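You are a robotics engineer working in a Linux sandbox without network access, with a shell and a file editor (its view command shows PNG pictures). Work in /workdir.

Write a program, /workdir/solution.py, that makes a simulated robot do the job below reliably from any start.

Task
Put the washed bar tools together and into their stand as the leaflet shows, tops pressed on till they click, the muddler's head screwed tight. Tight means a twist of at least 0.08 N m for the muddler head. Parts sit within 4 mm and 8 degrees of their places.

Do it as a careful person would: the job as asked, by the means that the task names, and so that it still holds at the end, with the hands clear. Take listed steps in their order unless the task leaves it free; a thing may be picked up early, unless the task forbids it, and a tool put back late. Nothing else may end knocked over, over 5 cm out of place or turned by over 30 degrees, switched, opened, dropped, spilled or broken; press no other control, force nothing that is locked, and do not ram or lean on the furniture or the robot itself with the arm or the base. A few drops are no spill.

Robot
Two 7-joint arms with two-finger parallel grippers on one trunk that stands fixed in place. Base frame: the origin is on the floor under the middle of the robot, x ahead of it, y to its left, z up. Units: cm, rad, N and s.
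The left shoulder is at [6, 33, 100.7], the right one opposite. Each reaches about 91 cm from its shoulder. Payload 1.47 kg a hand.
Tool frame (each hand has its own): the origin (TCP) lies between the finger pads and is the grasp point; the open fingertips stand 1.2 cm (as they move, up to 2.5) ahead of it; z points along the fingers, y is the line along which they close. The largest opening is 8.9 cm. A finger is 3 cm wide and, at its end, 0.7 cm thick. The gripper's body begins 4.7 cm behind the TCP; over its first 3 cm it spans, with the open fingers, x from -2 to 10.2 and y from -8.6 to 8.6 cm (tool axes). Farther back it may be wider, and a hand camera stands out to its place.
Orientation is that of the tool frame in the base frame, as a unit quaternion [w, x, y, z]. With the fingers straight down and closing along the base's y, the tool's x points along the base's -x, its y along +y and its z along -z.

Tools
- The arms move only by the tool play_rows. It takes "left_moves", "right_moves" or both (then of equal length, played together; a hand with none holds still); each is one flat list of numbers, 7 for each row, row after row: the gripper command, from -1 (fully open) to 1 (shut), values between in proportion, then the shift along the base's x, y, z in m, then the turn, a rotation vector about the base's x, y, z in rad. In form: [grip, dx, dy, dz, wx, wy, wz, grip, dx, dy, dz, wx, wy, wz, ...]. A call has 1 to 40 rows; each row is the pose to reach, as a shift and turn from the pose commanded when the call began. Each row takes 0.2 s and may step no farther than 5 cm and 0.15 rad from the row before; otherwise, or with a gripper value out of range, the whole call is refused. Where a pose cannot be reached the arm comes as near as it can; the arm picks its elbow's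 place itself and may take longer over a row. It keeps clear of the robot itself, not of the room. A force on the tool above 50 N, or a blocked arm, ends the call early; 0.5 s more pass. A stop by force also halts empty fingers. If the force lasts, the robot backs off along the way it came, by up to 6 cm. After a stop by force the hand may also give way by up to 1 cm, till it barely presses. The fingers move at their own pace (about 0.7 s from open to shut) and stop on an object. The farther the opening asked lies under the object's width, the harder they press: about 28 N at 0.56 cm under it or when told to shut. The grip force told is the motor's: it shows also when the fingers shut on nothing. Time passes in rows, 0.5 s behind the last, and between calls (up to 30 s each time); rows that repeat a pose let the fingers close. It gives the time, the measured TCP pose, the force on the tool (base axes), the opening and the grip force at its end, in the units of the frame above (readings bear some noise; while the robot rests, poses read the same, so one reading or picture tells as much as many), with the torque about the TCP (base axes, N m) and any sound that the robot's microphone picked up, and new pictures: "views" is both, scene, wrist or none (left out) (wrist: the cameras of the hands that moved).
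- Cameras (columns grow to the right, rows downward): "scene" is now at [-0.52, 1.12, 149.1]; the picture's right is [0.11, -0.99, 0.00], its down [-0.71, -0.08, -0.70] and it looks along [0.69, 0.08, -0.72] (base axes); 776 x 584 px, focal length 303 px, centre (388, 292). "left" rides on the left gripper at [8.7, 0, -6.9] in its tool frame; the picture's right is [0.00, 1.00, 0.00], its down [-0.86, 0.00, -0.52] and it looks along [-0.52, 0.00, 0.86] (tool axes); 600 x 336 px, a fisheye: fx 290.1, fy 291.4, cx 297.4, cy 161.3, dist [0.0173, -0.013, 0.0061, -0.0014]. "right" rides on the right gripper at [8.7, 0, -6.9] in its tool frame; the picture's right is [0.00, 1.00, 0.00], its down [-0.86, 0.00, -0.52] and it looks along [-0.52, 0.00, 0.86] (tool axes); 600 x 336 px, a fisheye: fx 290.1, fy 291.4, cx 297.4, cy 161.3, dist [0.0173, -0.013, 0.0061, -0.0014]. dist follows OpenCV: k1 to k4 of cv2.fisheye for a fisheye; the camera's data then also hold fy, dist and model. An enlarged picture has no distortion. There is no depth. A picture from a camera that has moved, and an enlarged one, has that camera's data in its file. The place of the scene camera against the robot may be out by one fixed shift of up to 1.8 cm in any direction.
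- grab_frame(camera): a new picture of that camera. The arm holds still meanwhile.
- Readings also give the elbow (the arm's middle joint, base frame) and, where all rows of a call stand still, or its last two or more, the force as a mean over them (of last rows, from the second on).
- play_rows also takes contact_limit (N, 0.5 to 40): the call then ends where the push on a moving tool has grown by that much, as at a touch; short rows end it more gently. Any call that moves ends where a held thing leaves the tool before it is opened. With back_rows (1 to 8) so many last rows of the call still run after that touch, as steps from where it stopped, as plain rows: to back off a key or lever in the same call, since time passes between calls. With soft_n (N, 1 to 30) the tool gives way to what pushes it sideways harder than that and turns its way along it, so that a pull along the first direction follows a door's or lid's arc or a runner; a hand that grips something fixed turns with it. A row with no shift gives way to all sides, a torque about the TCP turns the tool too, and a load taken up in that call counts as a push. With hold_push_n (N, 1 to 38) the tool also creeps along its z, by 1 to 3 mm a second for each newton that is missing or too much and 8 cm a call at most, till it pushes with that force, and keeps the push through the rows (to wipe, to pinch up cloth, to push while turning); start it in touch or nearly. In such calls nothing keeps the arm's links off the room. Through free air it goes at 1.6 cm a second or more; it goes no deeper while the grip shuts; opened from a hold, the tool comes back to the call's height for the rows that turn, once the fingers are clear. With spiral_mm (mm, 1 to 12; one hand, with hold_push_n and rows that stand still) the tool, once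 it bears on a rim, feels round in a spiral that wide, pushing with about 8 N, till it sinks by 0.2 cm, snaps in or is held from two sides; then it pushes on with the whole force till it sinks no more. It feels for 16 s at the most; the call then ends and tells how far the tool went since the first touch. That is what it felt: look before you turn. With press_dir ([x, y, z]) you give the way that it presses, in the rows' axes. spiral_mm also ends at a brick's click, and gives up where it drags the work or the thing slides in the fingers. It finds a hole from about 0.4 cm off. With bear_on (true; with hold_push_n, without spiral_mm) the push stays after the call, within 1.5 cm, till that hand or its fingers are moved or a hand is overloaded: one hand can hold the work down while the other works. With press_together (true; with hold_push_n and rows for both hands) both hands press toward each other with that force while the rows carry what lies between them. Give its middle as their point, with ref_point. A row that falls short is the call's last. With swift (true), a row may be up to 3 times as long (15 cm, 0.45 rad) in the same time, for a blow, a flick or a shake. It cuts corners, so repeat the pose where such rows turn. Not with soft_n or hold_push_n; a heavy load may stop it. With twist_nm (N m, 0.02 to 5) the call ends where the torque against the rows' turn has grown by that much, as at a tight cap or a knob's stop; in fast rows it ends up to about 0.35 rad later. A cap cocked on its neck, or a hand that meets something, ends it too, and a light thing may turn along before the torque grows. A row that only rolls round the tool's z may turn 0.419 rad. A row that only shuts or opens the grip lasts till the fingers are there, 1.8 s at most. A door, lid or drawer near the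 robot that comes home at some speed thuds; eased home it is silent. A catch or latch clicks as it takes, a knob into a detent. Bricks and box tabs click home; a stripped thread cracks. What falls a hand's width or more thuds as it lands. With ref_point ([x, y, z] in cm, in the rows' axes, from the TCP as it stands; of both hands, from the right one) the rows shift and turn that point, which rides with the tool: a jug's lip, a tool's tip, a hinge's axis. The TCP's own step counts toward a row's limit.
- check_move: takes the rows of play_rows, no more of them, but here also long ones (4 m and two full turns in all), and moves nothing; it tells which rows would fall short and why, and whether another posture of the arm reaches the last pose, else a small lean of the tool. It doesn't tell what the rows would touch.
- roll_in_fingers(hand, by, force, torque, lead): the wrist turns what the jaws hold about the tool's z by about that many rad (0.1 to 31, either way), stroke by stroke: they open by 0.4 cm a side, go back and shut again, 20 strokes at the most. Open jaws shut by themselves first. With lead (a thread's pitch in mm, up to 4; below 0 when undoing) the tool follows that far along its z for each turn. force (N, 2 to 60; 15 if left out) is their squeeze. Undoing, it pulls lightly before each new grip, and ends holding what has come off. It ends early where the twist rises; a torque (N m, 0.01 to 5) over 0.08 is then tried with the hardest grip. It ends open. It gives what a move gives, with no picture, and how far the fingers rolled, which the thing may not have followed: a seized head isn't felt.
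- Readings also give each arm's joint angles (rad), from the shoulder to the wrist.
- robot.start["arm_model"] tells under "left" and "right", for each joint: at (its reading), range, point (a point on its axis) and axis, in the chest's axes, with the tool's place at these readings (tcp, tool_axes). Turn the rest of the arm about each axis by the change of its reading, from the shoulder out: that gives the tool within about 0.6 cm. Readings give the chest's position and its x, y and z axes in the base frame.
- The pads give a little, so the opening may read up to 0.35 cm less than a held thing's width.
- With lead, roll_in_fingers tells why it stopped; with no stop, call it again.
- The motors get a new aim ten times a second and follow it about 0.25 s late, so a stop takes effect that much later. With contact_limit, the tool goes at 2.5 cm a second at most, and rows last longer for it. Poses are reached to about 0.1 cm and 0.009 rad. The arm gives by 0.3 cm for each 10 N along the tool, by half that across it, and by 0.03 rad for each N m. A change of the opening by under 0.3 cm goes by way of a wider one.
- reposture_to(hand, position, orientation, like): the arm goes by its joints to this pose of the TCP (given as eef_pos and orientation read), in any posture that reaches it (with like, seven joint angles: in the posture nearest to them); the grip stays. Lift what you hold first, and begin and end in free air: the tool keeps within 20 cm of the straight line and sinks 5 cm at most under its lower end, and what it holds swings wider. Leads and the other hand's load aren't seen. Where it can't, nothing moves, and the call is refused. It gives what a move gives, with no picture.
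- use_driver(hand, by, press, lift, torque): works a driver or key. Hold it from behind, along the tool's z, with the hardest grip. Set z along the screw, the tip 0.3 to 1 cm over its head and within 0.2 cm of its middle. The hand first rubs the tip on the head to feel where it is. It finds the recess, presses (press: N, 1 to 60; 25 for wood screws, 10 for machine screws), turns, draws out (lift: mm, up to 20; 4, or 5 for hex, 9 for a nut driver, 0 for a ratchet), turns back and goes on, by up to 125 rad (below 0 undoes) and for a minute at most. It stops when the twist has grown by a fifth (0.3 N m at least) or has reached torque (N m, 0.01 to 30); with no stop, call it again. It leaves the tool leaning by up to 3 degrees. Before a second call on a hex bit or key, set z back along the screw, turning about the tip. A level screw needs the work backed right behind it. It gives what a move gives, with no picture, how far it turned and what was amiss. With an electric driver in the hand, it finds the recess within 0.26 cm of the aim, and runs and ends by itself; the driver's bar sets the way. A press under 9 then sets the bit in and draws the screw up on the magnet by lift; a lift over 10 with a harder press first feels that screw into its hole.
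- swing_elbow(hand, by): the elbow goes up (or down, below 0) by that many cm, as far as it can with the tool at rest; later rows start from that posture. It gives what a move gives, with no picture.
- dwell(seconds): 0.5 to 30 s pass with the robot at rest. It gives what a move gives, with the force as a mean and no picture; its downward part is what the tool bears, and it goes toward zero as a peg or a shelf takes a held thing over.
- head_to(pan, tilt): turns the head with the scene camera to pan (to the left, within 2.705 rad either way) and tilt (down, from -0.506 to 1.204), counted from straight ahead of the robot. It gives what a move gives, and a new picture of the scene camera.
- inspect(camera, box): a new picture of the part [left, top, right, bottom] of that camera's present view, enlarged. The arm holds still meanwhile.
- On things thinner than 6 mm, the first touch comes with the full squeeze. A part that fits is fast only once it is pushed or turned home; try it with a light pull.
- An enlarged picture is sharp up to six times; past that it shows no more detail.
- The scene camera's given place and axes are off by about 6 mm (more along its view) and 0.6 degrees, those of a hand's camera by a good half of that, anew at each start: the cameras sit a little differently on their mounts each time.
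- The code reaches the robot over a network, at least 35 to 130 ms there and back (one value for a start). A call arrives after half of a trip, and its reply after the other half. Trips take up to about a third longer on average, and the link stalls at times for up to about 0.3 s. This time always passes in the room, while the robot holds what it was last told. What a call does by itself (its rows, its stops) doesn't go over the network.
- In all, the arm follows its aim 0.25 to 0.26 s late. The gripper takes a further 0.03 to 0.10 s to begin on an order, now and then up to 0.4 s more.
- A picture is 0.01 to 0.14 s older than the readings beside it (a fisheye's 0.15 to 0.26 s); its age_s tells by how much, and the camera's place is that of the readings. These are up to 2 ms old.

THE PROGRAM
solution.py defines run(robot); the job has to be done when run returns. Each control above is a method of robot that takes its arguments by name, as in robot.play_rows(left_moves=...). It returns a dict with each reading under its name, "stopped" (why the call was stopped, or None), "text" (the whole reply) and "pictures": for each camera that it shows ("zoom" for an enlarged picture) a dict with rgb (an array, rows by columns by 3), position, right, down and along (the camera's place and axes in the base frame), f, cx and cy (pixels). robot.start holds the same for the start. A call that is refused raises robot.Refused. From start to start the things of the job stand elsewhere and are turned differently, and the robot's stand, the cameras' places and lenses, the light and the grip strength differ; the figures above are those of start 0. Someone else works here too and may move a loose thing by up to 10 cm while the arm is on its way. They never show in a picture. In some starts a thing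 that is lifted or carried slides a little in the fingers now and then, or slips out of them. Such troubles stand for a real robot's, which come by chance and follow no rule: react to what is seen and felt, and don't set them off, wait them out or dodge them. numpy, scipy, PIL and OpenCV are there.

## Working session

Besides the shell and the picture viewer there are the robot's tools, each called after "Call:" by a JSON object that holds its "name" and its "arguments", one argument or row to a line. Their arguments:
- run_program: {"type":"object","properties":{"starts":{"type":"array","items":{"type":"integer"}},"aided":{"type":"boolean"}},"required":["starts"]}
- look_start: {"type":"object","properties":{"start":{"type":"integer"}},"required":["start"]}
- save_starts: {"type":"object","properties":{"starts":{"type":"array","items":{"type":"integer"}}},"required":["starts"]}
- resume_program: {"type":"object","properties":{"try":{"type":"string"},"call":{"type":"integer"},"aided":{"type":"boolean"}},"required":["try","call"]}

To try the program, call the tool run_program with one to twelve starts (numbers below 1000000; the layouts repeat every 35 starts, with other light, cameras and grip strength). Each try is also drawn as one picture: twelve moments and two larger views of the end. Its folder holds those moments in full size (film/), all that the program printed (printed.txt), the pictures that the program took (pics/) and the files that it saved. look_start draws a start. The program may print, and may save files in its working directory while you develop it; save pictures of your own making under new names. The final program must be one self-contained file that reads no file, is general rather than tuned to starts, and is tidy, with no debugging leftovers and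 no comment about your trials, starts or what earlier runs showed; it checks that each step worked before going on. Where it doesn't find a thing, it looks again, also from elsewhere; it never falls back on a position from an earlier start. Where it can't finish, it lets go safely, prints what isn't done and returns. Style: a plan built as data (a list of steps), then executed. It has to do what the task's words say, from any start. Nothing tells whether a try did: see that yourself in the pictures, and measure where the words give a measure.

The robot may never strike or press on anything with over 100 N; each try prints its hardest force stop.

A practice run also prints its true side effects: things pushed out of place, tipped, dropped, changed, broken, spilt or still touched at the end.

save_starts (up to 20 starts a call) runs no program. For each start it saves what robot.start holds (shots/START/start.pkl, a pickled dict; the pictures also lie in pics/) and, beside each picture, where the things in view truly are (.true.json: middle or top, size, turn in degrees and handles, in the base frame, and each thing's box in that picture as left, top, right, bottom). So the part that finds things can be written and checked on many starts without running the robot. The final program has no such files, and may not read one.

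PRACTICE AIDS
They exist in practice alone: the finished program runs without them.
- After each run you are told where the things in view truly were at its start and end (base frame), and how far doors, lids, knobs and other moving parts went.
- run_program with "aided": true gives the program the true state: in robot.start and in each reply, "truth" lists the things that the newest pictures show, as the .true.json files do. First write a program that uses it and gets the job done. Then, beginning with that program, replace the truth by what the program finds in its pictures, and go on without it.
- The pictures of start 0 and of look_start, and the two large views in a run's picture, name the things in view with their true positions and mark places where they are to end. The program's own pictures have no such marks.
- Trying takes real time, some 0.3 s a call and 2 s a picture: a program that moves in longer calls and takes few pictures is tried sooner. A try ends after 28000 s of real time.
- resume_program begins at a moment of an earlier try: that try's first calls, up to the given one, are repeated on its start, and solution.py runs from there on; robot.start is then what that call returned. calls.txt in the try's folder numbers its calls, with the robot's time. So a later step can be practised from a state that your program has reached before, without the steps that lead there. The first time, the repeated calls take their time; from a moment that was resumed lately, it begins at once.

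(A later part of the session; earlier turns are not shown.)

```bash
cd /workdir/dev; cat src/p4*
```

```text
# --------------------------------------------------------------------------
# Pictures, and fitting shapes to them
# --------------------------------------------------------------------------

Match = namedtuple('Match', 'view points normals targets')
Fit = namedtuple('Fit', 'pose score')


def nudge(x):
    """The small motion of six numbers: a shift and a rotation vector."""
    return Pose(x[:3], turn(x[3:]))


def sample(image, uv):
    flat = uv.reshape(-1, 2).astype(np.float32)
    rows = -(-len(flat) // 1000) or 1
    grid = np.resize(flat, (rows, 1000, 2)) if len(flat) else np.zeros((1, 1000, 2), np.float32)
    values = cv2.remap(image, grid, None, cv2.INTER_LINEAR, borderMode=cv2.BORDER_REPLICATE)
    return values.reshape(rows * 1000, -1)[:len(flat)].reshape(*uv.shape[:-1], -1 if len(flat) else 3)


class Camera:
    """A camera, and the correction to its stated place."""

    def __init__(self, name, doubt):
        self.name = name
        self.doubt = np.array([doubt] * 3 + [0.012] * 3)
        self.mount = Pose()


class View:
    """A picture, where it was taken from, and the robot's parts that may stand in it, as (pose, boxes, margin)."""

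    def __init__(self, picture, camera, limbs):
        self.camera, self.limbs = camera, limbs
        u, _, vt = np.linalg.svd(np.column_stack([picture['right'], picture['down'], picture['along']]))
        self.stated = Pose(picture['position'], u @ vt)
        self.f = np.array([picture['f'], picture.get('fy', picture['f'])])
        self.centre = np.array([picture['cx'], picture['cy']]) - 0.5
        self.fisheye = picture['dist'] if picture.get('model') == 'fisheye' else None
        self.size = np.array(picture['rgb'].shape[1::-1])
        self.rgb = np.asarray(picture['rgb'])
        self.image = cv2.GaussianBlur(np.sqrt(self.rgb / self.rgb.mean() + 0.02).astype(np.float32), (0, 0), 0.8)
        self.correction, self.novel = Pose(), np.ones(self.rgb.shape[:2], np.uint8)
        self._grain, self._tint = {}, {}

    @property
    def pose(self):
        return self.stated @ self.camera.mount @ self.correction

    def project(self, points, pose=None):
        q = (pose or self.pose).local(points)
        if self.fisheye is None:
            return self.centre + self.f * q[..., :2] / np.maximum(q[..., 2:], 1e-3)
        r = norm(q[..., :2]) + 1e-9
        a = np.arctan2(r, q[..., 2])
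        bent = a * np.polyval([*self.fisheye[::-1], 1], a * a)
        return self.centre + self.f * q[..., :2] * (bent / r)[..., None]

    def rays(self, uv):
        """The ways that pixels of an enlarged picture look."""
        return unit(np.c_[(uv - self.centre) / self.f, np.ones(len(uv))] @ self.pose.R.T)

    def inside(self, uv, border=2):
        return ((uv > border) & (uv < self.size - 1 - border)).all(-1)

    def pixel_size(self, point):
        return norm(point - self.pose.p) / self.f[0]

    def clear(self, points, others):
        """Which points lie in the picture with no limb or other thing in front of them."""
        eye = self.pose.p
        shown = self.inside(self.project(points))
        for pose, boxes, margin in self.limbs:
            if shown.any():
                shown[shown] = ~boxes.hides(pose.local(points[shown]), pose.local(eye), margin)
        if not shown.any():
            return shown
        middle = points[shown].mean(0)
        way, spread = unit(middle - eye), norm(points[shown] - middle).max()
        for other in others:
            if shown.any() and norm(np.cross(other.middle - eye, way)) < other.shape.bound + spread:
                shown[shown] = ~other.shape.hides(other.pose.local(points[shown]), other.pose.local(eye), 0.05)
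        return shown

    def grain(self, blur):
        """The way edges run at each pixel, as a vector of twice their angle; short where they are faint."""
        if blur not in self._grain:
            gx, gy = (cv2.Sobel(self.image, cv2.CV_32F, *d, scale=1 / 8) for d in ((1, 0), (0, 1)))
            xx, yy, xy = (cv2.GaussianBlur(a.sum(2), (0, 0), blur) for a in (gx * gx, gy * gy, gx * gy))
            self._grain[blur] = np.dstack([xx - yy, 2 * xy]) / (xx + yy + 0.02 ** 2)[..., None]
        return self._grain[blur]

    def past_limbs(self):
        """Where an enlarged picture looks past the robot onto the counter."""
        uv = np.mgrid[3:self.size[1]:6, 3:self.size[0]:6][::-1].transpose(1, 2, 0)
        rays, eye = self.rays(uv.reshape(-1, 2)), self.pose.p
        shown = self.clear(eye + rays * (COUNTER - eye[2]) / np.minimum(rays[:, 2:], -0.1), ()).reshape(uv.shape[:2])
        return cv2.erode(cv2.resize(shown.astype(np.uint8), self.size), np.ones((25, 25)))

    def mark_changes(self, earlier):
        """Keep as novel only what differs from an earlier picture of the same view."""
        low, high = (spread(earlier.image, np.ones((3, 3))) for spread in (cv2.erode, cv2.dilate))
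        changed = (norm(cv2.GaussianBlur(self.image - np.clip(self.image, low, high), (0, 0), 1)) > 0.04).astype(np.uint8)
        _, labels, stats, _ = cv2.connectedComponentsWithStats(changed)
        changed &= stats[labels, cv2.CC_STAT_AREA] > 25
        self.novel = cv2.dilate(changed, np.ones((7, 7))) & self.past_limbs() & earlier.past_limbs()

    def mark_known(self, things):
        """Keep as novel only what the things and the robot do not account for."""
        self.novel = self.past_limbs()
        for thing in things:
            others = [other for other in things if other is not thing]
            for u, v in self.outline(thing.shape, thing.pose, others, spacing=2)[1]:
                cv2.circle(self.novel, (round(u), round(v)), round(0.12 / self.pixel_size(thing.middle)) + 1, 0, -1)

    def tint(self, colour):
        """Where the picture has this colour."""
        if colour not in self._tint:
            logs = np.log(cv2.GaussianBlur(self.rgb.astype(np.float32), (0, 0), 0.8) + 4)
            red, green, blue = logs.transpose(2, 0, 1)
            values = (red - green, blue - green, logs.max(2) - np.log(np.median(self.rgb[::4, ::4]) + 4))
            within = [(value > low) & (value < high) for value, (low, high) in zip(values, COLOURS[colour])]
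            self._tint[colour] = np.all(within, 0).astype(np.uint8)
        return self._tint[colour]

    def colour_votes(self, shape, pose, others=(), shifts=np.zeros((1, 3))):
        """For each shift of the pose, which of the shape's points in view have the colour they should."""
        votes = [np.zeros((len(shifts), 0))]
        for colour, local in shape.patches(pose.local(self.pose.p)):
            points = pose.apply(local)
            points = points[self.clear(points, others)]
            if len(points):
                votes.append(sample(self.tint(colour), self.project(points + shifts[:, None]))[..., 0])
        return np.hstack(votes)

    def outline(self, shape, pose, others=(), spacing=3.0):
        """Points on a shape's edges that show here (shape's frame), their pixels and normals."""
        step = max(spacing * self.pixel_size(pose.p), 0.05)
        local, tangents = shape.edges(pose.local(self.pose.p), step)
        points = pose.apply(local)
        uv = self.project(points)
        along = self.project(points + step * tangents @ pose.R.T) - uv
        keep = self.clear(points, others) & (norm(along) > 0.2 * spacing)
        return local[keep], uv[keep], unit(along[keep])[:, ::-1] * [1, -1]

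    def support(self, shape, pose, others=(), blur=0.6):
        """How well each point of a shape's outline is borne out, from -1 to 1."""
        _, uv, normals = self.outline(shape, pose, others)
        return (sample(self.grain(blur), uv)[:, :2] * doubled(normals)).sum(1)

    def match(self, shape, pose, reach, others=()):
        """Pair the points of a shape's outline with edges in the picture within reach (cm)."""
        local, uv, normals = self.outline(shape, pose, others)
        width = max(reach / self.pixel_size(pose.p), 1.5)
        offsets = np.arange(-np.ceil(width) - 1, np.ceil(width) + 1.1, 0.5)
        across = uv[:, None] + offsets[:, None] * normals[:, None]
        sideways = (normals[:, ::-1] * [1, -1])[:, None]
        colours = sum(sample(self.image, across + s * sideways) for s in (-1.2, 0, 1.2)) / 3
        slope = norm(np.gradient(colours, 0.5, axis=1))
        before, here, after = slope[:, :-2], slope[:, 1:-1], slope[:, 2:]
        merit = here / (here + 0.04) * np.exp(-0.7 * (offsets[1:-1] / width) ** 2)
        merit *= (here >= before) & (here >= after) & (here > 0.012)
        at = (np.arange(len(uv)), merit.argmax(1))
        fine = (before[at] - after[at]) / (before[at] + after[at] - 2 * here[at] - 1e-9) / 4
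        targets = (uv * normals).sum(1) + offsets[1:-1][at[1]] + fine
        found = merit[at] > 0
        return Match(self, local[found], normals[found], targets[found])


def doubled(normals):
    x, y = normals[..., 0], normals[..., 1]
    return np.stack([x * x - y * y, 2 * x * y], -1)


def misfit(match, pose, camera_pose=None):
    uv = match.view.project(pose.apply(match.points), camera_pose)
    return (uv * match.normals).sum(1) - match.targets


def settle(residuals, x, doubt):
    """Robust least squares (pixels); doubt is each unknown's prior spread about 0, and 0 fixes it."""
    x, free = x.copy(), np.flatnonzero(doubt)
    r = residuals(x)
    if len(r) < 8:
        return x
    J = np.column_stack([(residuals(x + 1e-4 * np.eye(len(x))[i]) - r) / 1e-4 for i in free])
    step, stiffness = np.zeros(len(free)), (3.0 / doubt[free]) ** 2
    for _ in range(6):
        e = r + J @ step
        weights = 1 / (1 + (e / max(1.5 * np.median(np.abs(e)), 0.4)) ** 2) ** 1.5
        step = -np.linalg.solve((J.T * weights) @ J + np.diag(stiffness), (J.T * weights) @ r + stiffness * x[free])
    x[free] += step
    return x


def colour_factor(votes):
    return np.minimum(1, 0.2 + 1.2 * (votes.sum(1) + 2) / (votes.shape[1] + 3))


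def likeness(shape, pose, views, others=()):
    """How well the views bear out a shape's edges, up to 1; few points in view count for little.

    Colours count only on the counter, as shiny parts take on the colour of the wood or fingers round them.
    """
    values = [view.support(shape, pose, others) for view in views]
    weights = np.array([len(v) / (len(v) + 30) for v in values])
    edges = sum(w * v.mean() for w, v in zip(weights, values) if len(v)) / max(weights.sum(), 0.5)
    if pose.apply(shape.skin)[:, 2].min() > COUNTER + 0.3:
        return edges
    return edges * colour_factor(np.hstack([view.colour_votes(shape, pose, others) for view in views]))[0]


def fit(shape, pose, views, doubt, reaches=(0.4, 0.25, 0.12, 0.06), others=(), frame=None):
    """Move a shape till its edges lie on those in the views.

    doubt gives the freedom along and about (rad) the axes of frame, by default the base's at the shape's foot.
    """
    frame = frame or Pose(pose.p)
    rest, x, doubt = frame.inverse() @ pose, np.zeros(6), np.array(doubt, float)
    for reach in reaches:
        matches = [view.match(shape, frame @ nudge(x) @ rest, reach, others) for view in views]
        x = settle(lambda v: np.concatenate([misfit(m, frame @ nudge(v) @ rest) for m in matches]), x, doubt)
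    pose = frame @ nudge(x) @ rest
    return Fit(pose, likeness(shape, pose, views, others))


def best_of(fits):
    return max(fits, key=lambda found: found.score, default=Fit(None, -1))


def register(view, block, others):
    """Turn a view by a hair so that the block shows where it is known to be."""
    x, doubt = np.zeros(6), np.array([0, 0, 0, 0.004, 0.004, 0])
    for reach in (0.2, 0.1):
        match, uncorrected = view.match(block.shape, block.pose, reach, others), view.stated @ view.camera.mount
        x = settle(lambda v: misfit(match, block.pose, uncorrected @ nudge(v)), x, doubt)
        view.correction = nudge(x)


def scan(view, shape, pose, shifts, others=(), blur=1.5, spacing=5.0):
    """The support for a shape at pose plus each of the shifts, which should be small against its distance."""
    local, _, normals = view.outline(shape, pose, others, spacing)
    if len(local) < 10:
        return np.zeros(len(shifts))
    uv = view.project(pose.apply(local) + shifts[:, None])
    votes = (sample(view.grain(blur), uv) * doubled(normals)).sum(2) * view.inside(uv)
    return votes.sum(1) / (len(local) + 8) * colour_factor(view.colour_votes(shape, pose, others, shifts))


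def square(half, step):
    """Level shifts that fill a square."""
    a = np.arange(-half + step / 2, half, step)
    return np.array([(x, y, 0) for x in a for y in a])


def distinct(poses, count):
    """The first few of the poses that differ from each other."""
    kept = []
    for pose in poses:
        if len(kept) < count and all(norm(pose.p - other.p) > 0.6 or pose.axis @ other.axis < 0.9 for other in kept):
            kept.append(pose)
    return kept


def proposals(shape, poses, half, views, others, count):
    """The most likely places of a shape, each within half of one of the poses."""
    found = []
    for view in views:
        for pose in poses:
            middle = pose.apply(shape.centre)
            if view.inside(view.project(middle), -20):
                size = view.pixel_size(middle)
                step = max(0.3, 2 * size)
                shifts = square(half, step)
                scores = scan(view, shape, pose, shifts, others, blur=round(min(step / size / 2, 3)), spacing=6)
                found.append((scores.max(), pose + shifts[scores.argmax()]))
    return distinct([pose for _, pose in sorted(found, key=lambda f: -f[0])], count)


def calibrate(things, views, reaches, others=()):
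    """Find together where the blocks stand and how the cameras sit on their mounts."""
    cameras = list({view.camera.name: view.camera for view in views}.values())
    starts = [thing.pose for thing in things] + [camera.mount for camera in cameras]
    doubt = np.concatenate([[2, 2, 0, 0, 0, 0.1]] * len(things) + [camera.doubt for camera in cameras])

    def put(x):
        poses = [start @ nudge(part) for start, part in zip(starts, x.reshape(-1, 6))]
        for thing, pose in zip(things, poses):
            thing.pose = pose
        for camera, pose in zip(cameras, poses[len(things):]):
            camera.mount = pose

    def residuals(x):
        put(x)
        return np.concatenate([misfit(match, thing.pose) for thing, match in matches])

    x = np.zeros(len(doubt))
    for reach in reaches:
        matches = []
        for thing, view in itertools.product(things, views):
            pose = thing.pose
            if reach > 0.3:
                shifts = square(reach, 0.1)
                pose = pose + shifts[scan(view, thing.shape, pose, shifts, others, spacing=8).argmax()]
            matches.append((thing, view.match(thing.shape, pose, min(reach, 0.25), others)))
        x = settle(residuals, x, doubt)
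        put(x)



# --------------------------------------------------------------------------
# Finding a part that lies at any tilt
# --------------------------------------------------------------------------

def pose_along(shape, middle, axis):
    """The pose of a part with this middle and axis, its x as far up as it goes."""
    across = unit(np.cross(axis, UP + [1e-4, 0, 0]))
    return Pose(middle - shape.length / 2 * axis, np.column_stack([np.cross(across, axis), across, axis]))


@functools.cache
def sketches(shape, count=40, step=0.02):
    """A part's outline as seen at every ten degrees from its axis: points, and the piece that each stands for."""
    points, pieces = [], []
    for angle in range(5, 180, 10):
        outline, tangents = shape.edges(shape.centre + about_y(angle) @ (50 * UP), step)
        picks = np.linspace(0, len(outline) - 1, count).astype(int)
        points.append(outline[picks] - shape.centre)
        pieces.append(tangents[picks] * step * len(outline) / count)
    return np.array(points), np.array(pieces)


def sketch_support(view, shape, middles, axes, blur):
    """For many poses at once, how much of a part's outline (cm) the novel edges of a view bear out."""
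    to_eye = unit(view.pose.p - middles)
    across = unit(np.cross(axes, to_eye))
    frames = np.stack([np.cross(across, axes), across, axes], 1)
    angles = np.degrees(np.arccos(0.9999 * (to_eye * axes).sum(1))).astype(int) // 10
    points, pieces = (table[angles] @ frames for table in sketches(shape))
    uv = view.project(middles[:, None] + points)
    along = view.project(middles[:, None] + points + pieces) - uv
    grain = view.grain(int(np.clip(blur / view.pixel_size(middles.mean(0)), 1, 6))) * view.novel[..., None]
    votes = -(sample(grain, uv) * doubled(unit(along))).sum(2) * view.inside(uv)
    return ((votes - 0.15) * norm(along)).sum(1) * view.pixel_size(middles)


def sow(view, shape, weights, rng, count):
    """Middles and axes of a part that has one flank on an edge of the view and its lowest point on a support."""
    grain = view.grain(2).reshape(-1, 2)
    chances = weights.ravel() * norm(grain).astype(float) ** 2 + 1e-12
    pixels = rng.choice(len(grain), count, p=chances / chances.sum())
    uv, angles = np.c_[np.divmod(pixels, view.size[0])[::-1]], np.arctan2(*grain[pixels].T[::-1]) / 2
    rays = view.rays(uv)
    normals = unit(np.cross(rays, view.rays(uv + np.c_[-np.sin(angles), np.cos(angles)])))
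    flat = unit(np.cross(normals, UP))
    slopes = np.where(rng.random(count) < 0.6, rng.choice(6, count) % 4 * np.pi / 2, rng.uniform(0, 2 * np.pi, count))
    axes = np.cos(slopes)[:, None] * flat + np.sin(slopes)[:, None] * np.cross(normals, flat)
    heights, sides = rng.uniform(0, shape.length, (count, 1)), rng.choice([-1, 1], (count, 1))
    offsets = (heights - shape.length / 2) * axes + sides * shape.radius_at(heights) * normals
    z = COUNTER + rng.choice([0, 0, 0.7, 3.9], count) + shape.sag(axes) + offsets[:, 2]
    return view.pose.p + rays * (z[:, None] - view.pose.p[2]) / rays[:, 2:] - offsets, axes


def tumbled_poses(shape, views, lead, weights, count):
    """The most likely poses of a part, grown from the edges of the lead view where the weights are high."""
    def support(middles, axes, blur):
        off_supports = np.maximum(0, np.abs(middles[:, 2] - shape.sag(axes) - COUNTER - 2) - 2.1)
        return sum(sketch_support(view, shape, middles, axes, blur) - 5 * off_supports for view in views)

    rng = np.random.default_rng(0)
    batches = [sow(lead, shape, weights, rng, 3000) for _ in range(10)]
    best = np.concatenate([support(*batch, 0.3) for batch in batches]).argsort()[-150:]
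    middles, axes = (np.vstack(part)[best] for part in zip(*batches))
    for spread in np.geomspace(0.5, 0.08, 10):
        noise = spread * rng.normal(size=(len(middles), 20, 8)) * (np.arange(20) > 1)[:, None]
        slides = noise[..., 6:7] * axes[:, None] + noise[..., 7:] * unit(middles - lead.pose.p)[:, None]
        tried_middles = middles[:, None] + 0.4 * noise[..., :3] + 2 * slides
        tried_axes = unit(axes[:, None] + noise[..., 3:6] / shape.bound)
        tried_axes[:, 1] *= -1
        scores = support(tried_middles.reshape(-1, 3), tried_axes.reshape(-1, 3), 0.1 + spread / 2).reshape(-1, 20)
        at = np.arange(len(middles)), scores.argmax(1)
        middles, axes = tried_middles[at], tried_axes[at]
    return distinct([pose_along(shape, middles[i], axes[i]) for i in np.argsort(-scores[at])], count)
```

```bash
cd /workdir/dev; cat src/p6* src/p8*
```

```text
# --------------------------------------------------------------------------
# Planning grips and paths that touch nothing else
# --------------------------------------------------------------------------

# For each kind: heights of the fingers' lowest corner over its foot, and leans of the tool, best first.
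GRIPS = {
    'body': ((6.5, 7.6), (30, 20, 40)), 'top': ((3.85,), (25, 15, 35)), 'cap': ((0.5,), (25, 15, 35)),
    'bottle': ((7.7,), (30, 20, 40)), 'pourer': ((1.55,), (20, 28, 12, 36)), 'handle': ((9, 10.4), (30, 20, 40)),
    'head': ((0.7,), (22, 30, 14, 38)), 'reamer': ((7.3,), (30, 20, 40)), 'large thimble': ((4, 4.8), (30, 20, 40)),
    'small thimble': ((3.6,), (30, 20, 40)), 'pick': ((6.7, 5.9), (33, 25, 40, 17)),
    'stirrer': ((9.4, 8), (33, 25, 40)), 'julep': ((3.8,), (46, 54, 60)),
}
# Boxes in the stand's frame that are taken to be full of other things.
BEYOND_WORK_AREA = Boxes([box([-23, 44, -5], [40, 99, 4]), box([-23, -99, -5], [40, -46, 4]),
                          box([17, -99, -5], [40, -39, 32]), box([31, -99, -5], [60, 99, 60])])
# Heights on the handle and leans of the tool for holding it while its head is screwed on.
HOLDS = ((7.6, 88), (8.4, 88), (6.8, 82))
ROOMY, AMPLE, TIGHT = 1.6, 1.2, 0.45
CRUISE = 97.0
LIFT = 1.6

Grip = namedtuple('Grip', 'tool width')
Way = namedtuple('Way', 'hand tool hover opening posture room merit arc', defaults=[0])
Transfer = namedtuple('Transfer', 'grip pick place')


def corner_grip(shape, height, pitch):
    """A grip on the part's flanks, as the tool's pose in the part's frame and the width held."""
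    R = attitude(0, pitch)
    span = height + np.linspace(0.1, min(4.5, 3 / np.sin(np.radians(pitch))), 20)
    width = round(2 * float(shape.radius_at(span).max()), 2)
    return Grip(Pose([-0.4, 0, height] - R @ [-FINGER_HALF_WIDTH, 0, fingertip(width)], R), width)


def cross_grip(shape, height, pitch, depth):
    """A grip across the part, whose axis passes that deep between the fingers."""
    R = attitude(0, pitch)
    width = round(2 * float(shape.radius_at(height + np.linspace(-1.4, 1.4, 15)).max()), 2)
    return Grip(Pose(height * UP - R @ [0, 0, fingertip(width) - depth], R), width)


def grips(thing):
    """The grips on a thing, best first; for one with a blade, also from several sides."""
    plain = [corner_grip(thing.shape, height, pitch) for height, pitch in itertools.product(*GRIPS[thing.kind])]
    return [Grip(Pose(R=about_z(side)) @ grip.tool, grip.width)
            for grip in plain for side in (fan(6, 11) if thing.shape.blade else [0])]


def spun(pose, degrees):
    return pose @ Pose(R=about_z(degrees))


def lowest(tool, gap):
    return (gripper(gap).skin @ tool.R[2]).min() + tool.p[2]


def at_cruise(tool, gap):
    """The pose, lifted if need be till the gripper is above all loose things."""
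    return tool + max(0, CRUISE - lowest(tool, gap)) * UP


def parked(hand):
    return Pose([38, hand.side * 48, 114], attitude(-hand.side * 10, 30))


def clearance(points, tool, gap, limit=ROOMY):
    """The distance from the gripper to the nearest of the points, up to the limit."""
    shape, (x, y, z) = gripper(gap), tool.R.T @ points.T - (tool.p @ tool.R)[:, None]
    low, high = shape.bounds[0] - limit, shape.bounds[1] + limit
    near = (z > low[2]) & (z < high[2]) & (y > low[1]) & (y < high[1]) & (x > low[0]) & (x < high[0])
    return shape.distance(np.c_[x[near], y[near], z[near]]).min(initial=limit)


class Space:
    """Everything that a hand must keep clear of; the fingers may come close to the host of their part."""

    def __init__(self, world, *ignored, host=None, extra=()):
        things = world.known(*ignored)
        self.stand = world.stand.pose
        self.host = host.cloud() if host else np.zeros((0, 3))
        self.blocks = [thing for thing in things if isinstance(thing.shape, Block)]
        clouds = [thing.cloud() for thing in things if thing not in self.blocks and thing is not host]
        clouds += [thing.pose.apply(thing.shape.skin + 2 * thing.shape.skin_normals)
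                   for thing in things if thing.kind in ('carafe', 'kettle')]
        self.points = np.vstack([*clouds, *extra, np.zeros((1, 3))])
        self.tree = cKDTree(self.points)

    def over_surfaces(self, points):
        """How far each point is from the counter and the blocks."""
        return np.min([points[:, 2] - COUNTER,
                       *(block.shape.solid.distance(block.pose.local(points)) for block in self.blocks)], 0)

    def room(self, tool, gap, limit=ROOMY):
        """The gripper's clearance, up to the limit; the fingertips may all but touch a support."""
        shape = gripper(gap)
        skin = tool.apply(shape.skin)
        low = skin[:, 2] < COUNTER + 7
        surfaces = self.over_surfaces(skin[low])
        surfaces[(shape.skin[low, 2] > -1) & (surfaces > 0.12)] += AMPLE
        beyond = BEYOND_WORK_AREA.distance(self.stand.local(skin[::9])) + TIGHT
        return min(clearance(self.points, tool, gap, limit), surfaces.min(initial=limit), beyond.min())

    def room_for_part(self, shape, pose, limit=ROOMY):
        return min(self.tree.query(pose.apply(shape.skin[::2]), distance_upper_bound=limit)[0].min(), limit)

    def room_for_arm(self, hand, posture):
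        limbs = hand.arm.limbs(posture)
        over_counter = limbs.skin[self.stand.local(limbs.skin)[:, 0] > WORK_AREA[0][0] - 2]
        return min(limbs.distance(self.points[::3]).min(), over_counter[:, 2].min(initial=np.inf) - COUNTER)


class Planner:
    def __init__(self, world):
        self.world = world

    def posture(self, hand, tool):
        """An easy posture for a pose of the tool, or None."""
        seeds = [EASY_POSTURE + [-np.radians(hand.heading_to(tool.p)), 0, 0, 0, 0, 0, roll] for roll in (0, 2, -2)]
        if tool.axis[2] > -0.3:
            seeds = [LEVEL_POSTURE * [hand.side, 1, hand.side, 1, hand.side, 1, hand.side]]
        elif tool.R[2, 0] > 0.15 and tool.axis[0] > 0:
            seeds = seeds[:1]
        for seed in seeds:
            q = hand.arm.solve(tool, seed, 30)
            if q is not None and hand.arm.easy(q):
                return q
        return None

    def way(self, hand, thing, pose, grip, space, lift):
        """The roomiest way for the hand to come to, or leave, a grip on the thing at this pose, or None."""
        tool = pose @ grip.tool
        room = min(space.room(tool + z * UP, grip.width) for z in np.linspace(0, lift, int(lift / 1.7) + 2))
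        posture = self.posture(hand, tool) if room >= TIGHT else None
        if posture is None or space.room_for_arm(hand, posture) < 1:
            return None
        cloud, ahead = np.vstack([pose.apply(thing.shape.skin), space.host]), unit(level(tool.axis))
        back = (cloud @ ahead).min() - (tool.apply([FINGER_HALF_WIDTH, 0, 2.55]) @ ahead) - 1.2
        exits = [UP * (cloud[:, 2].max() + 1.2 - lowest(tool, grip.width))] if tool.axis[2] < -0.3 else []
        if tool.axis @ ahead > 0.3:
            exits += [tool.axis * back / (tool.axis @ ahead), ahead * back]
        strain = 0.12 * (np.abs(posture - EASY_POSTURE)[[2, 4, 6]].sum() + 2 * max(0, 1.1 - posture[3]))
        strain += 0.3 * (abs(posture[5]) < 0.12)
        best = None
        for rank, (shift, slack) in enumerate(itertools.product(exits, (1.8, 1.2))):
            opening, hover, free = min(round(grip.width + slack, 2), FULL_GAP), tool + shift, room
            needed = max(TIGHT, best.merit + strain + 0.05 * rank if best else 0)
            for p in [tool, *polyline([tool, hover, hover + 3 * UP], 1.3)]:
                if free >= needed:
                    free = min(free, space.room(p, opening)) if clearance(cloud, p, opening, 0.3) >= 0.2 else 0
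            if free >= needed and hand.arm.follow(posture, polyline([tool, hover, at_cruise(hover, opening) + UP], 3)):
                best = Way(hand, tool, hover, opening, posture, free, free - 0.05 * rank - strain)
        return best

    def best_way(self, hand, thing, pose, grip, space, lift, heading=None):
        """The best way to a grip, or None; a round part may be taken from any side."""
        poses = [pose]
        if not thing.shape.blade:
            wanted = about_z(hand.heading_to(pose.p) if heading is None else heading) @ [1, 0, -3]
            natural = bearing(wanted @ pose.R) - bearing(grip.tool.axis)
            poses = [spun(pose, natural + by) for by in fan(15, 6)]
        bounds = [space.room(p @ grip.tool, min(round(grip.width + 1.2, 2), FULL_GAP)) for p in poses]
        best = None
        for bound, pose in sorted(zip(bounds, poses), key=lambda pair: -round(pair[0], 1)):
            if bound < TIGHT or (best and best.room > bound - 0.15):
                break
            way = self.way(hand, thing, pose, grip, space, lift)
            if way and (not best or way.merit > best.merit):
                best = way
        return best

    def transfer(self, thing, goal, ignored=()):
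        """The best hand, grip and ways to take a thing and bring it to the goal, or None."""
        space, whole = Space(self.world, thing, *ignored, host=goal.host), Space(self.world, thing, *ignored)
        lift, drop = self.world.sunk(thing) + LIFT, goal.depth + LIFT
        best, best_merit = None, -np.inf
        hands, choice = sorted(self.world.hands, key=lambda h: -h.side * (thing.pose.p[1] + goal.pose.p[1])), grips(thing)
        for (h, hand), (g, grip) in itertools.product(enumerate(hands), enumerate(choice)):
            place = self.best_way(hand, thing, goal.pose, grip, space, drop)
            pick = place and self.best_way(hand, thing, thing.pose, grip, whole, lift)
            if not pick:
                continue
            merit = min(pick.merit, place.merit) + 0.2 * (pick.merit + place.merit) - 0.2 * g / len(choice) - 0.05 * h
            if merit > best_merit and self.route(hand, pick.tool + lift * UP, pick.posture, place.tool + drop * UP,
                                                 grip.width, whole, (thing.shape, grip.tool.inverse()))[0]:
                best, best_merit = Transfer(grip, pick, place), merit
                if min(pick.room, place.room) >= AMPLE:
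                    break
        return best

    def delivery(self, hand, goal, heading):
        """The way to the goal for a load as it really sits in the fingers, and the path to above it."""
        thing, grip, drop = hand.load, Grip(hand.hold.inverse(), hand.gap), goal.depth + LIFT
        space, whole = Space(self.world, thing, host=goal.host), Space(self.world, thing)
        for by in (0, -30, 30):
            way = self.best_way(hand, thing, goal.pose, grip, space, drop, heading + by)
            path = way and self.route(hand, hand.aim, hand.joints, way.tool + drop * UP, grip.width, whole,
                                      (thing.shape, hand.hold))[0]
            if path:
                return way, path
        raise Trouble(f'there is no clear way on with the {thing.name}')

    def free_spots(self, thing, sweep):
        """Places on the counter for a thing, well clear of all else and of the gripper's sweep, nearest first."""
        space, (low, high) = Space(self.world, thing), self.world.area(-4)
        for xy in sorted(lattice(low, high, 2), key=lambda xy: norm(xy - thing.pose.p[:2])):
            pose = Pose([*xy, COUNTER])
            cloud = pose.apply(thing.shape.skin[::2])
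            if (space.room_for_part(thing.shape, pose, 4) >= 4
                    and all(block.shape.solid.distance(block.pose.local(cloud)).min() > 2.5 for block in space.blocks)
                    and all(clearance(cloud, tool, gap, 2.5) >= 2.5 for tool, gap in sweep)):
                yield pose.p

    def way_home(self, hand, start, posture, gap, extra=()):
        """A path for the empty hand up and back to where it can swing freely, and its posture there."""
        space = Space(self.world, extra=extra)
        for end in (parked(hand), Pose([self.world.stand.pose.p[0] - 14, hand.side * 28, 118], start.R)):
            path, last = self.route(hand, start, posture, end, gap, space)
            if path:
                return path, last
        return None, None

    def screwing(self, head, handle, ignored=()):
        """Ways for one hand to hold the handle from the front and for the other to turn the head, or None."""
        best, best_merit = None, -np.inf
        space = Space(self.world, handle, head, *ignored)
        for holder, turner in itertools.permutations(self.world.hands):
            holds = [self.way(holder, handle, spun(handle.pose, heading - handle.pose.yaw),
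                              cross_grip(handle.shape, height, pitch, 1.2), space, 0)
                     for (height, pitch), heading in itertools.product(HOLDS, fan(8, 4))]
            for hold in sorted(filter(None, holds), key=lambda way: -round(way.room, 1))[:6]:
                stroke = self.stroke(turner, head, handle, hold)
                merit = stroke and min(hold.room, stroke.room) + stroke.arc / 100
                if stroke and merit > best_merit:
                    best, best_merit = (hold, stroke), merit
                if best_merit > AMPLE + 0.7:
                    return best
        return best

    def stroke(self, hand, head, handle, hold):
        """The longest clockwise turn of the head that keeps clear of the holding hand, or None."""
        holder = hold.tool.apply(gripper(hold.opening).skin)
        space, best, best_merit = Space(self.world, head, host=handle, extra=[holder]), None, 0
        for grip in grips(head):
            start = None
            for heading in range(80, -81, -10):
                pose = spun(head.pose, heading - head.pose.yaw)
                tool = pose @ grip.tool
                free = min(space.room(tool + z * UP, grip.width + 1.2) for z in (0, -0.6))
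                postures = start and free > 0.8 and hand.arm.follow(posture, [tool])
                if postures and angle < 90:
                    posture, angle, room = postures[-1], angle + 10, min(room, free)
                    if angle >= 40 and angle + 40 * room > best_merit:
                        best, best_merit = start._replace(room=room, arc=angle), angle + 40 * room
                else:
                    start = free > 0.8 and self.way(hand, head, pose, grip, space, 0)
                    posture, angle, room = start and start.posture, 0, free
        return best

    def route(self, hand, start, posture, goal, gap, space, load=None):
        """The corners of a clear path that the arm can follow, and its last posture.

        A load, given as its shape and its pose in the tool frame, is kept low.
        """
        def clear(tool):
            if not load:
                return space.room(tool, gap, 3) > 2.5
            shape, part = load[0], tool @ load[1]
            return (space.room_for_part(shape, part) > 1.3 and space.over_surfaces(part.apply(shape.skin)).min() > 1.3
                    and space.room(tool, gap) > 1.5)

        floor = min(start.p[2], goal.p[2])
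        if not load:
            floor = min(CRUISE + max(pose.p[2] - lowest(pose, gap) for pose in (start, goal)), 112)
        for height, pull in itertools.product(np.arange(floor, 122, 1.0), (0, 7, 14)):
            a, b = (pose.at_height(max(height, pose.p[2])) for pose in (start, goal))
            middle = line(a, b, norm(b.p - a.p) / 1.99 + 1e-6, 9)[0] + [-pull, 0, 0]
            if pull and load and middle.p[0] < self.world.area()[0][0] + 6:
                continue
            across = [a, middle, b] if pull else [a, b]
            if all(clear(tool) for tool in [a, b, *polyline(across, 1.5)]):
                postures = hand.arm.follow(posture, polyline([start, *across, goal], 2.5))
                if postures and min(space.room_for_arm(hand, q) for q in postures[::3]) > 1:
                    return [*across, goal], postures[-1]
        return None, None


# --------------------------------------------------------------------------
# The plan
# --------------------------------------------------------------------------

Step = namedtuple('Step', 'action part')
PLAN = [
    Step(Job.put, 'body'),
    Step(Job.press_on, 'top'),
    Step(Job.press_on, 'cap'),
    Step(Job.put, 'stirrer 2'),
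    Step(Job.put, 'julep'),
    Step(Job.put, 'stirrer 1'),
    Step(Job.put, 'reamer'),
    Step(Job.put, 'handle'),
    Step(Job.put, 'bottle'),
    Step(Job.press_on, 'pourer'),
    Step(Job.put, 'head'),
    Step(Job.screw, 'head'),
    Step(Job.put, 'large thimble'),
    Step(Job.put, 'small thimble'),
    Step(Job.put, 'pick 1'),
    Step(Job.put, 'pick 2'),
    Step(Job.put, 'pick 3'),
    Step(Job.put, 'pick 4'),
]
ATTEMPTS, ROUNDS = 5, 2


def is_done(job, step):
    thing = job.world[step.part]
    return job.world.in_place(thing) and (step.action is Job.put or thing in job.fastened)


def attempt(job, step):
    thing = job.world[step.part]
    try:
        if not thing.pose:
            raise Trouble(f'the {thing.name} is not in sight')
        step.action(job, thing)
    except Trouble as trouble:
        print(f'{step.part}: {trouble}')
    job.tidy_up()
    job.lookout.keep_track()


def run(robot):
    job = Job(robot)
    try:
        job.begin()
        for _ in range(ROUNDS):
            for step in PLAN:
                for _ in range(ATTEMPTS):
                    if not is_done(job, step):
                        attempt(job, step)
            job.lookout.last_look()
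            if job.world.missing():
                job.lookout.keep_track()
            if all(is_done(job, step) for step in PLAN):
                break
    except Trouble as trouble:
        print(f'stopped: {trouble}')
    undone = [f'{step.action.__name__} {step.part}' for step in PLAN if not is_done(job, step)]
    print('not done: ' + ', '.join(undone) if undone else 'all done')
```

```bash
cd /workdir/dev; cat src/p7*
```

```text
# --------------------------------------------------------------------------
# Looking around
# --------------------------------------------------------------------------

class Lookout:
    """Finds the things, and finds them again when they have moved."""

    def __init__(self, eyes, world):
        self.eyes, self.world = eyes, world

    def from_head(self):
        """Enlarged views of the two halves of the work area."""
        stand = self.world.stand.pose.p
        return [self.eyes.zoom('scene', stand + corners([-22, low, -4], [20, low + 50, 8])) for low in (-4, -46)]

    def retire(self, hand):
        hand.move(hand.aim.at_height(max(110, hand.aim.p[2])))
        hand.swing(parked(hand), EASY_POSTURE)

    def from_above(self, hand, points):
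        """Views straight down on each of the points."""
        views = []
        for point in points:
            R = attitude(hand.heading_to(point), 30)
            hand.move(Pose(point - R @ self.eyes.on_tool[hand.name].p, R).at_height(104))
            self.eyes.steady()
            views.append(self.eyes.whole(hand.name))
        return views

    def sweep(self, hand):
        """Views of the hand's half of the work area."""
        tour = ((-11, 29), (7, 29), (7, 9), (-11, 9))
        return self.from_above(hand, [self.world.stand.pose.p + [x, hand.side * y, 0] for x, y in tour])

    def around_stand(self, hand):
        """Enlarged views of the stand from three sides."""
        views, stand = [], self.world.stand
        for aside, pitch in ((-35, 35), (0, 48), (35, 35)):
            hand.move(self.eyes.aim_at(hand, stand.middle + 2 * UP, hand.heading_to(stand.middle) + aside, pitch, 102))
            self.eyes.steady()
            views.append(self.eyes.part(hand.name, (150, 0, 450, 280)))
        return views

    def survey(self):
        """Find the stand, set the cameras right by it, and find everything else."""
        world, stand = self.world, self.world.stand
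        for pan, tilt in ((0, 0.75), (0.3, 0.6), (-0.3, 0.9)):
            wide = self.eyes.turn_head(pan, tilt)
            stand.pose = world.find_block(stand, [wide], np.array([45, -25]), np.array([90, 25]))
            if stand.pose:
                break
        else:
            raise Trouble('the stand is not in sight')
        halves, above, close = self.from_head(), [], []
        for hand in world.hands:
            above += self.sweep(hand)
            close += self.around_stand(hand)
            self.retire(hand)
        calibrate([stand], close + halves, (2, 0.6, 0.25, 0.12, 0.06, 0.06))
        for name in BYSTANDERS:
            low, high = (stand.pose.p[:2] + corner for corner in BYSTANDERS[name])
            world.assign(world.standing_guesses(world[name], [wide], low, high), [wide, *halves])
        rack = world.find_block(world.rack, halves, *world.area()) or world.find_block(world.rack, above, *world.area())
        if not rack:
            raise Trouble('the rack is not in sight')
        world.rack.pose = world.refit(world.rack, halves + above, rack).pose
        stand.anchor, world.rack.anchor = stand.pose, world.rack.pose
        self.identify(halves + above)

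    def identify(self, views):
        """Find the missing things in the views."""
        world = self.world
        head = [view for view in views if view.camera.name == 'scene']
        world.assign([(thing, goal.pose) for thing in world.missing() for goal in world.homes(thing)], views)
        for group in (head, [view for view in views if view not in head]):
            world.assign([guess for thing in world.missing() if thing.name not in RACKED
                          for guess in world.standing_guesses(thing, group, *world.search_area(thing))], views)

    def keep_track(self):
        """With both hands parked, check the whole scene, and search for what has gone."""
        world, views = self.world, self.from_head()
        for block in (world.stand, world.rack):
            world.track_block(block, views)
        for thing in world.check(world.on_counter(), views):
            thing.lose()
        self.identify(views)
        for hand in world.hands:
            if world.missing():
                views += self.sweep(hand)
                self.retire(hand)
                self.identify(views)
        for thing in world.missing():
            if thing.name in BYSTANDERS:
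                thing.pose, thing.faint = thing.last_pose, True

    def glance(self, hand):
        """Make sure that what the hand's camera shows of the counter is as it was."""
        self.eyes.steady()
        world = self.world
        gone = world.check([*world.on_counter(), world.stand, world.rack], [self.eyes.whole(hand.name)])
        for thing in gone:
            if thing.anchor:
                thing.faint = True
            else:
                thing.lose()
        if gone:
            raise Trouble('no longer in place: ' + ', '.join(thing.name for thing in gone))

    def close_ups(self, hand, points):
        """An enlarged view of the points from the hand, then one from the head, made to agree on the nearer block."""
        world = self.world
        block = min((world.stand, world.rack), key=lambda b: b.shape.solid.distance(b.pose.local(points)).min())
        near = block.shape.solid.distance(block.pose.local(points)).min() < 1
        self.eyes.steady()
        view = self.eyes.zoom(hand.name, points)
        if near:
            world.follow_block(block, view)
        yield view
        view = self.eyes.zoom('scene', points)
        if near:
            register(view, block, world.known(block))
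        yield view

    def confirm(self, hand, thing):
        """Look closely at a thing that rests under the hand, and note just where it is."""
        views = []
        for view in self.close_ups(hand, np.vstack([thing.cloud(), around(thing.pose.p, 3)])):
            views.append(view)
            found = self.world.refit(thing, views)
            if found.score > GOOD:
                break
        if found.score > DOUBTFUL:
            thing.pose = found.pose
        elif not thing.faint:
            thing.lose()
            raise Trouble(f'the {thing.name} is not where it was')

    def last_look(self):
        """Look at all that stands in the stand from two sides, and forget what is not there."""
        world, views = self.world, self.from_head()
        for hand in world.hands:
            hand.move(self.eyes.aim_at(hand, world.stand.middle + 6 * UP, hand.heading_to(world.stand.middle), 50, 112))
            self.eyes.steady()
            views.append(self.eyes.zoom(hand.name, np.vstack([world.stand.cloud(), world.stand.cloud() + 14 * UP])))
            self.retire(hand)
        for thing in world.check([world[name] for name in LOOSE + RACKED if world.in_place(world[name])], views):
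            thing.lose()


# --------------------------------------------------------------------------
# Handling the parts
# --------------------------------------------------------------------------

# Where to try a part's foot, from where the pictures put it.
TAPS = ((0, 0), (0, 0), (0.1, 0), (-0.1, 0), (0, 0.1), (0, -0.1), (0.15, 0.15), (-0.15, -0.15), (0.15, -0.15),
        (-0.15, 0.15))
PRESS_FORCES = (14, 20, 26)
THREAD_PITCH = 0.15
FULL_THREAD = 1080
FIRM_TORQUE, LEAST_TORQUE = 0.15, 0.1


class Job:
    def __init__(self, robot):
        self.link = Link(robot)
        self.hands = [Hand(self.link, name) for name in ('left', 'right')]
        self.world = World(self.hands)
        self.eyes = Eyes(self.link, self.hands)
        self.lookout, self.planner = Lookout(self.eyes, self.world), Planner(self.world)
        self.fastened, self.screwed = set(), 0

    def begin(self):
        for hand in self.hands:
            hand.swing(parked(hand), EASY_POSTURE)
        self.lookout.survey()

    def other_arm(self, hand):
        other = self.hands[hand is self.hands[0]]
        return [other.pose.apply(gripper(other.gap).skin), other.arm.limbs(other.joints).skin]

    def reach(self, way, thing):
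        """Bring the open hand from its parking place round a thing; returns how the grip had to shift."""
        hand, planned = way.hand, thing.pose
        path, posture = self.planner.way_home(hand, way.hover, hand.arm.solve(way.hover, way.posture), way.opening,
                                              self.other_arm(hand))
        if not path:
            raise Trouble(f'there is no clear way to the {thing.name}')
        hand.swing(path[-1], posture)
        hand.away = True
        hand.move(*path[-2::-1], opening=way.opening)
        self.lookout.glance(hand)
        if hand.feel(way.hover.p - hand.aim.p, 4, 0.5):
            raise Trouble(f'the hand met something over the {thing.name}')
        self.lookout.confirm(hand, thing)
        self.lookout.glance(hand)
        pinch = planned.local(way.tool.apply([0, 0, 1.5]))[2] * UP
        shift = thing.pose.apply(pinch) - planned.apply(pinch)
        if norm(shift) > max(0.3, way.room - 0.3):
            raise Trouble(f'the {thing.name} has moved')
        hand.move(way.hover + shift)
        hand.way_out = way.hover + shift
        if hand.feel(way.tool.p - way.hover.p, 4, 0.5):
            raise Trouble(f'the fingers met something on their way to the {thing.name}')
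        hand.trim(np.zeros(3), way.tool.p + shift, 0.08)
        return shift

    def close_on(self, hand, thing, width):
        hand.grip(0)
        if not width - 0.45 < hand.gap < width + 0.3 or hand.gap < 0.12:
            raise Trouble(f'the fingers closed to {hand.gap} cm on the {thing.name}, which is {width} cm wide')

    def withdraw(self, hand):
        """Open the hand and draw it back from the part it was at."""
        if hand.way_out:
            hand.load = None
            hand.grip(hand.free_opening)
            way_out, hand.way_out = hand.way_out, None
            hand.move(way_out)

    def park(self, hand):
        self.withdraw(hand)
        if hand.away:
            path, _ = self.planner.way_home(hand, hand.aim, hand.joints, hand.gap, self.other_arm(hand))
            hand.move(*path or [at_cruise(hand.aim, hand.gap) + 10 * UP])
            hand.swing(parked(hand), EASY_POSTURE)
            hand.away = False

    def fetch(self, thing, transfer):
        hand, lift = transfer.pick.hand, self.world.sunk(thing) + LIFT
        hand.free_opening = transfer.pick.opening
        hand.origin = next((home for home in self.world.homes(thing) if norm(home.pose.p - thing.pose.p) < 0.6),
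                           Goal(None, thing.pose.at_height(COUNTER).p, 0))
        self.reach(transfer.pick, thing)
        self.close_on(hand, thing, transfer.grip.width)
        off_middle = hand.pose.local(thing.pose.apply(thing.pose.local(hand.pose.apply([0, 0, 1.5]))[2] * UP))[1]
        hand.take(thing, thing.pose + -off_middle * hand.pose.R[:, 1])
        if hand.feel(lift * UP, 10, 0.4):
            raise Trouble(f'the {thing.name} does not come free')
        hand.way_out = None

    def line_up(self, hand, goal, height, aside=(0, 0)):
        """Hold the load upright with its foot this high over the rim; returns how far it had to be moved."""
        part, place = hand.pose @ hand.hold, goal.pose
        R = turn(np.cross(part.axis, UP))
        if hand.load.shape.blade:
            R = about_z(wrapped(place.yaw - Pose(R=R @ part.R).yaw, 180)) @ R
        foot = place.p + [*aside, goal.depth + height]
        hand.move(hand.aim.turned(R, part.p) + (foot - part.p))
        hand.trim(hand.hold.p, foot, 0.15 * height)
        return max(norm(level(foot - part.p)), norm(rotvec(R)) * 5)

    def sight(self, hand, goal):
        """Look at the load and at where it is to go."""
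        thing = hand.load
        points = [thing.cloud(), around(goal.pose.p + goal.depth * UP, 3)]
        points += [around(goal.host.pose.p + 3 * UP, 3)] if goal.host else []
        views = list(self.lookout.close_ups(hand, np.vstack(points)))
        self.world.refit_load(hand, views)
        if goal.host:
            found = self.world.refit(goal.host, views, reaches=(0.15, 0.08, 0.05))
            if found.score > LIKELY:
                goal.host.pose = found.pose

    def short_of(self, hand, goal):
        return (hand.pose @ hand.hold).p[2] - goal.pose.p[2]

    def lower(self, hand, goal):
        """Let the load down till it meets something; True unless that was the rim, which then tells its height."""
        hand.feel(-(self.short_of(hand, goal) + 0.6) * UP, 3, 0.15)
        over_rim = self.short_of(hand, goal) - goal.depth
        if not goal.base or over_rim < -0.45:
            return True
        hand.hold = hand.pose.inverse() @ (hand.pose @ hand.hold + -max(0, over_rim) * UP)
        return False

    def seat(self, hand, goal):
        """Push the load lightly home; True if it is so far in that it may be let go."""
        if goal.base and self.short_of(hand, goal) > 0.25:
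            hand.feel(-(self.short_of(hand, goal) + 0.3) * UP, 7, 0.15)
        return self.short_of(hand, goal) < max(0.6, goal.depth / 2)

    def press(self, hand, goal):
        """Press the load down till it clicks; True if it did."""
        for force in PRESS_FORCES:
            if 'snap' not in self.link.sounds:
                hand.play([hand.aim] * 10, hold_push_n=force, press_dir=[0, 0, -1])
        hand.move(hand.aim + 0.03 * max(0, hand.reading('wrist_force')[2] - 2) * UP)
        return 'snap' in self.link.sounds and 'pop' not in self.link.sounds

    def deliver(self, hand, goal, heading, clicks=False):
        """Carry the load to its goal, seat it and let go of it."""
        thing = hand.load
        for aside in TAPS:
            for _ in range(3):
                way, path = self.planner.delivery(hand, goal, heading)
                if norm(way.tool.p + (goal.depth + LIFT) * UP - hand.aim.p) > 2:
                    hand.move(*path)
                self.line_up(hand, goal, 1.0)
                self.sight(hand, goal)
                if self.line_up(hand, goal, 1.0) < 0.35:
                    break
            heading = bearing(way.tool.axis)
            self.line_up(hand, goal, 0.3, aside)
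            self.link.sounds.clear()
            if self.lower(hand, goal) and (self.press if clicks else self.seat)(hand, goal):
                break
            hand.feel((goal.depth + LIFT - self.short_of(hand, goal)) * UP, 12, 0.3)
        else:
            raise Trouble(f'the {thing.name} does not go in')
        thing.pose, thing.faint = Pose(goal.pose.p, about_z(thing.pose.yaw)), False
        hand.free_opening, hand.way_out = way.opening, hand.aim + (way.hover.p - way.tool.p)
        self.withdraw(hand)
        self.lookout.confirm(hand, thing)

    def make_room(self, plan, *busy):
        """Make a plan with plan(ignored things); where loose parts are in its way, move them aside first."""
        found = plan(())
        if found:
            return found
        waiting = [thing for thing in self.world.known(*busy) if thing.name in LOOSE and thing.on_counter()]
        ways = [way for way in plan(waiting) or () if isinstance(way, Way)]
        sweep = [(tool, way.opening) for way in ways
                 for tool in [way.tool, *polyline([way.tool, way.hover, at_cruise(way.hover, way.opening)], 1.5)]]
        for thing in waiting:
            if any(clearance(thing.cloud(), tool, gap) < AMPLE for tool, gap in sweep):
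                self.set_aside(thing, sweep)
        found = plan(())
        if not found:
            raise Trouble(f'no grip on the {busy[0].name} keeps clear of the other things')
        return found

    def set_aside(self, thing, sweep):
        for spot in self.planner.free_spots(thing, sweep):
            goal = Goal(None, spot, 0)
            transfer = self.planner.transfer(thing, goal)
            if transfer:
                self.fetch(thing, transfer)
                self.deliver(transfer.pick.hand, goal, bearing(transfer.place.tool.axis))
                self.park(transfer.pick.hand)
                return

    def put(self, thing, clicks=False):
        goal = self.world.goal(thing)
        if goal.host and not self.world.in_place(goal.host):
            raise Trouble(f'the {goal.host.name} is not in its place')
        transfer = self.make_room(lambda ignored: self.planner.transfer(thing, goal, ignored), thing)
        self.fetch(thing, transfer)
        self.deliver(transfer.pick.hand, goal, bearing(transfer.place.tool.axis), clicks)

    def press_on(self, thing):
        self.put(thing, clicks=True)
        self.fastened.add(thing)

    def twist(self, turner, holder, head):
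        """The torque (N m) with which the turning hand tightens the head against the holding hand."""
        self.eyes.steady()
        torques = [hand.reading('torque') + np.cross(hand.pose.p - head.pose.p, hand.reading('wrist_force')) / 100
                   for hand in (turner, holder)]
        return (torques[0] - torques[1])[2] / 2

    def tighten(self, turner, holder, head):
        """Turn on by small steps; True once the twist is firm, or stays high enough while the fingers slip."""
        twists = []
        for _ in range(10):
            turner.play([turner.aim.turned(about_z(-angle), head.pose.p) for angle in (1, 2)])
            twists.append(self.twist(turner, holder, head))
            if twists[-1] >= FIRM_TORQUE:
                return True
        return min(np.median(twists[-6:]), twists[-1]) >= LEAST_TORQUE

    def screw(self, head):
        """Hold the handle with one hand, and turn its head with the other till it is tight."""
        if not self.world.in_place(head):
            raise Trouble('it is not on its handle')
        handle, width = self.world.goal(head).host, 2 * head.shape.radius
        hold, way = self.make_room(lambda ignored: self.planner.screwing(head, handle, ignored), head, handle)
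        holder, turner = hold.hand, way.hand
        holder.free_opening, turner.free_opening = hold.opening, way.opening
        self.reach(hold, handle)
        self.close_on(holder, handle, 2 * handle.shape.radius)
        start = way.tool + self.reach(way, head)
        arc = [start.turned(about_z(-angle), head.pose.p) + -angle / 360 * THREAD_PITCH * UP
               for angle in np.linspace(0, way.arc, int(way.arc / 7) + 2)]
        for _ in range(int(2 * FULL_THREAD / way.arc)):
            self.close_on(turner, head, width)
            stiff = turner.play(arc[1:], twist_nm=FIRM_TORQUE)
            if stiff and self.screwed > FULL_THREAD / 4 and self.tighten(turner, holder, head):
                self.fastened.add(head)
                head.pose = head.pose + -FULL_THREAD / 360 * THREAD_PITCH * UP
                return
            back = [pose for pose in arc[::-1] if wrapped(pose.yaw - turner.aim.yaw) > 0]
            if stiff and self.screwed <= FULL_THREAD / 4:
                turner.play(back)  # It has started askew: undo this stroke.
                back = []
            self.screwed += way.arc
            turner.grip(width + 0.9)
            turner.play(back)
        raise Trouble('it does not get tight')

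    def put_back(self, hand):
        if hand.load and not hand.way_out:
            self.deliver(hand, hand.origin, bearing(hand.pose.axis))

    def let_go(self, hand):
        """Let a load that has no place down on what is under it."""
        if hand.load and not hand.way_out:
            thing, hand.way_out = hand.load, hand.aim
            hand.feel((COUNTER - thing.cloud()[:, 2].min() - 0.5) * UP, 2, 0.3)
            hand.load = None
            thing.lose()

    def tidy_up(self):
        """Put back whatever is still held, and park the hands."""
        for hand in sorted(self.hands, key=lambda hand: -hand.pose.p[2]):
            for action in (self.put_back, self.let_go, self.park):
                try:
                    action(hand)
                except Trouble as trouble:
                    print(trouble)
            self.park(hand)
```

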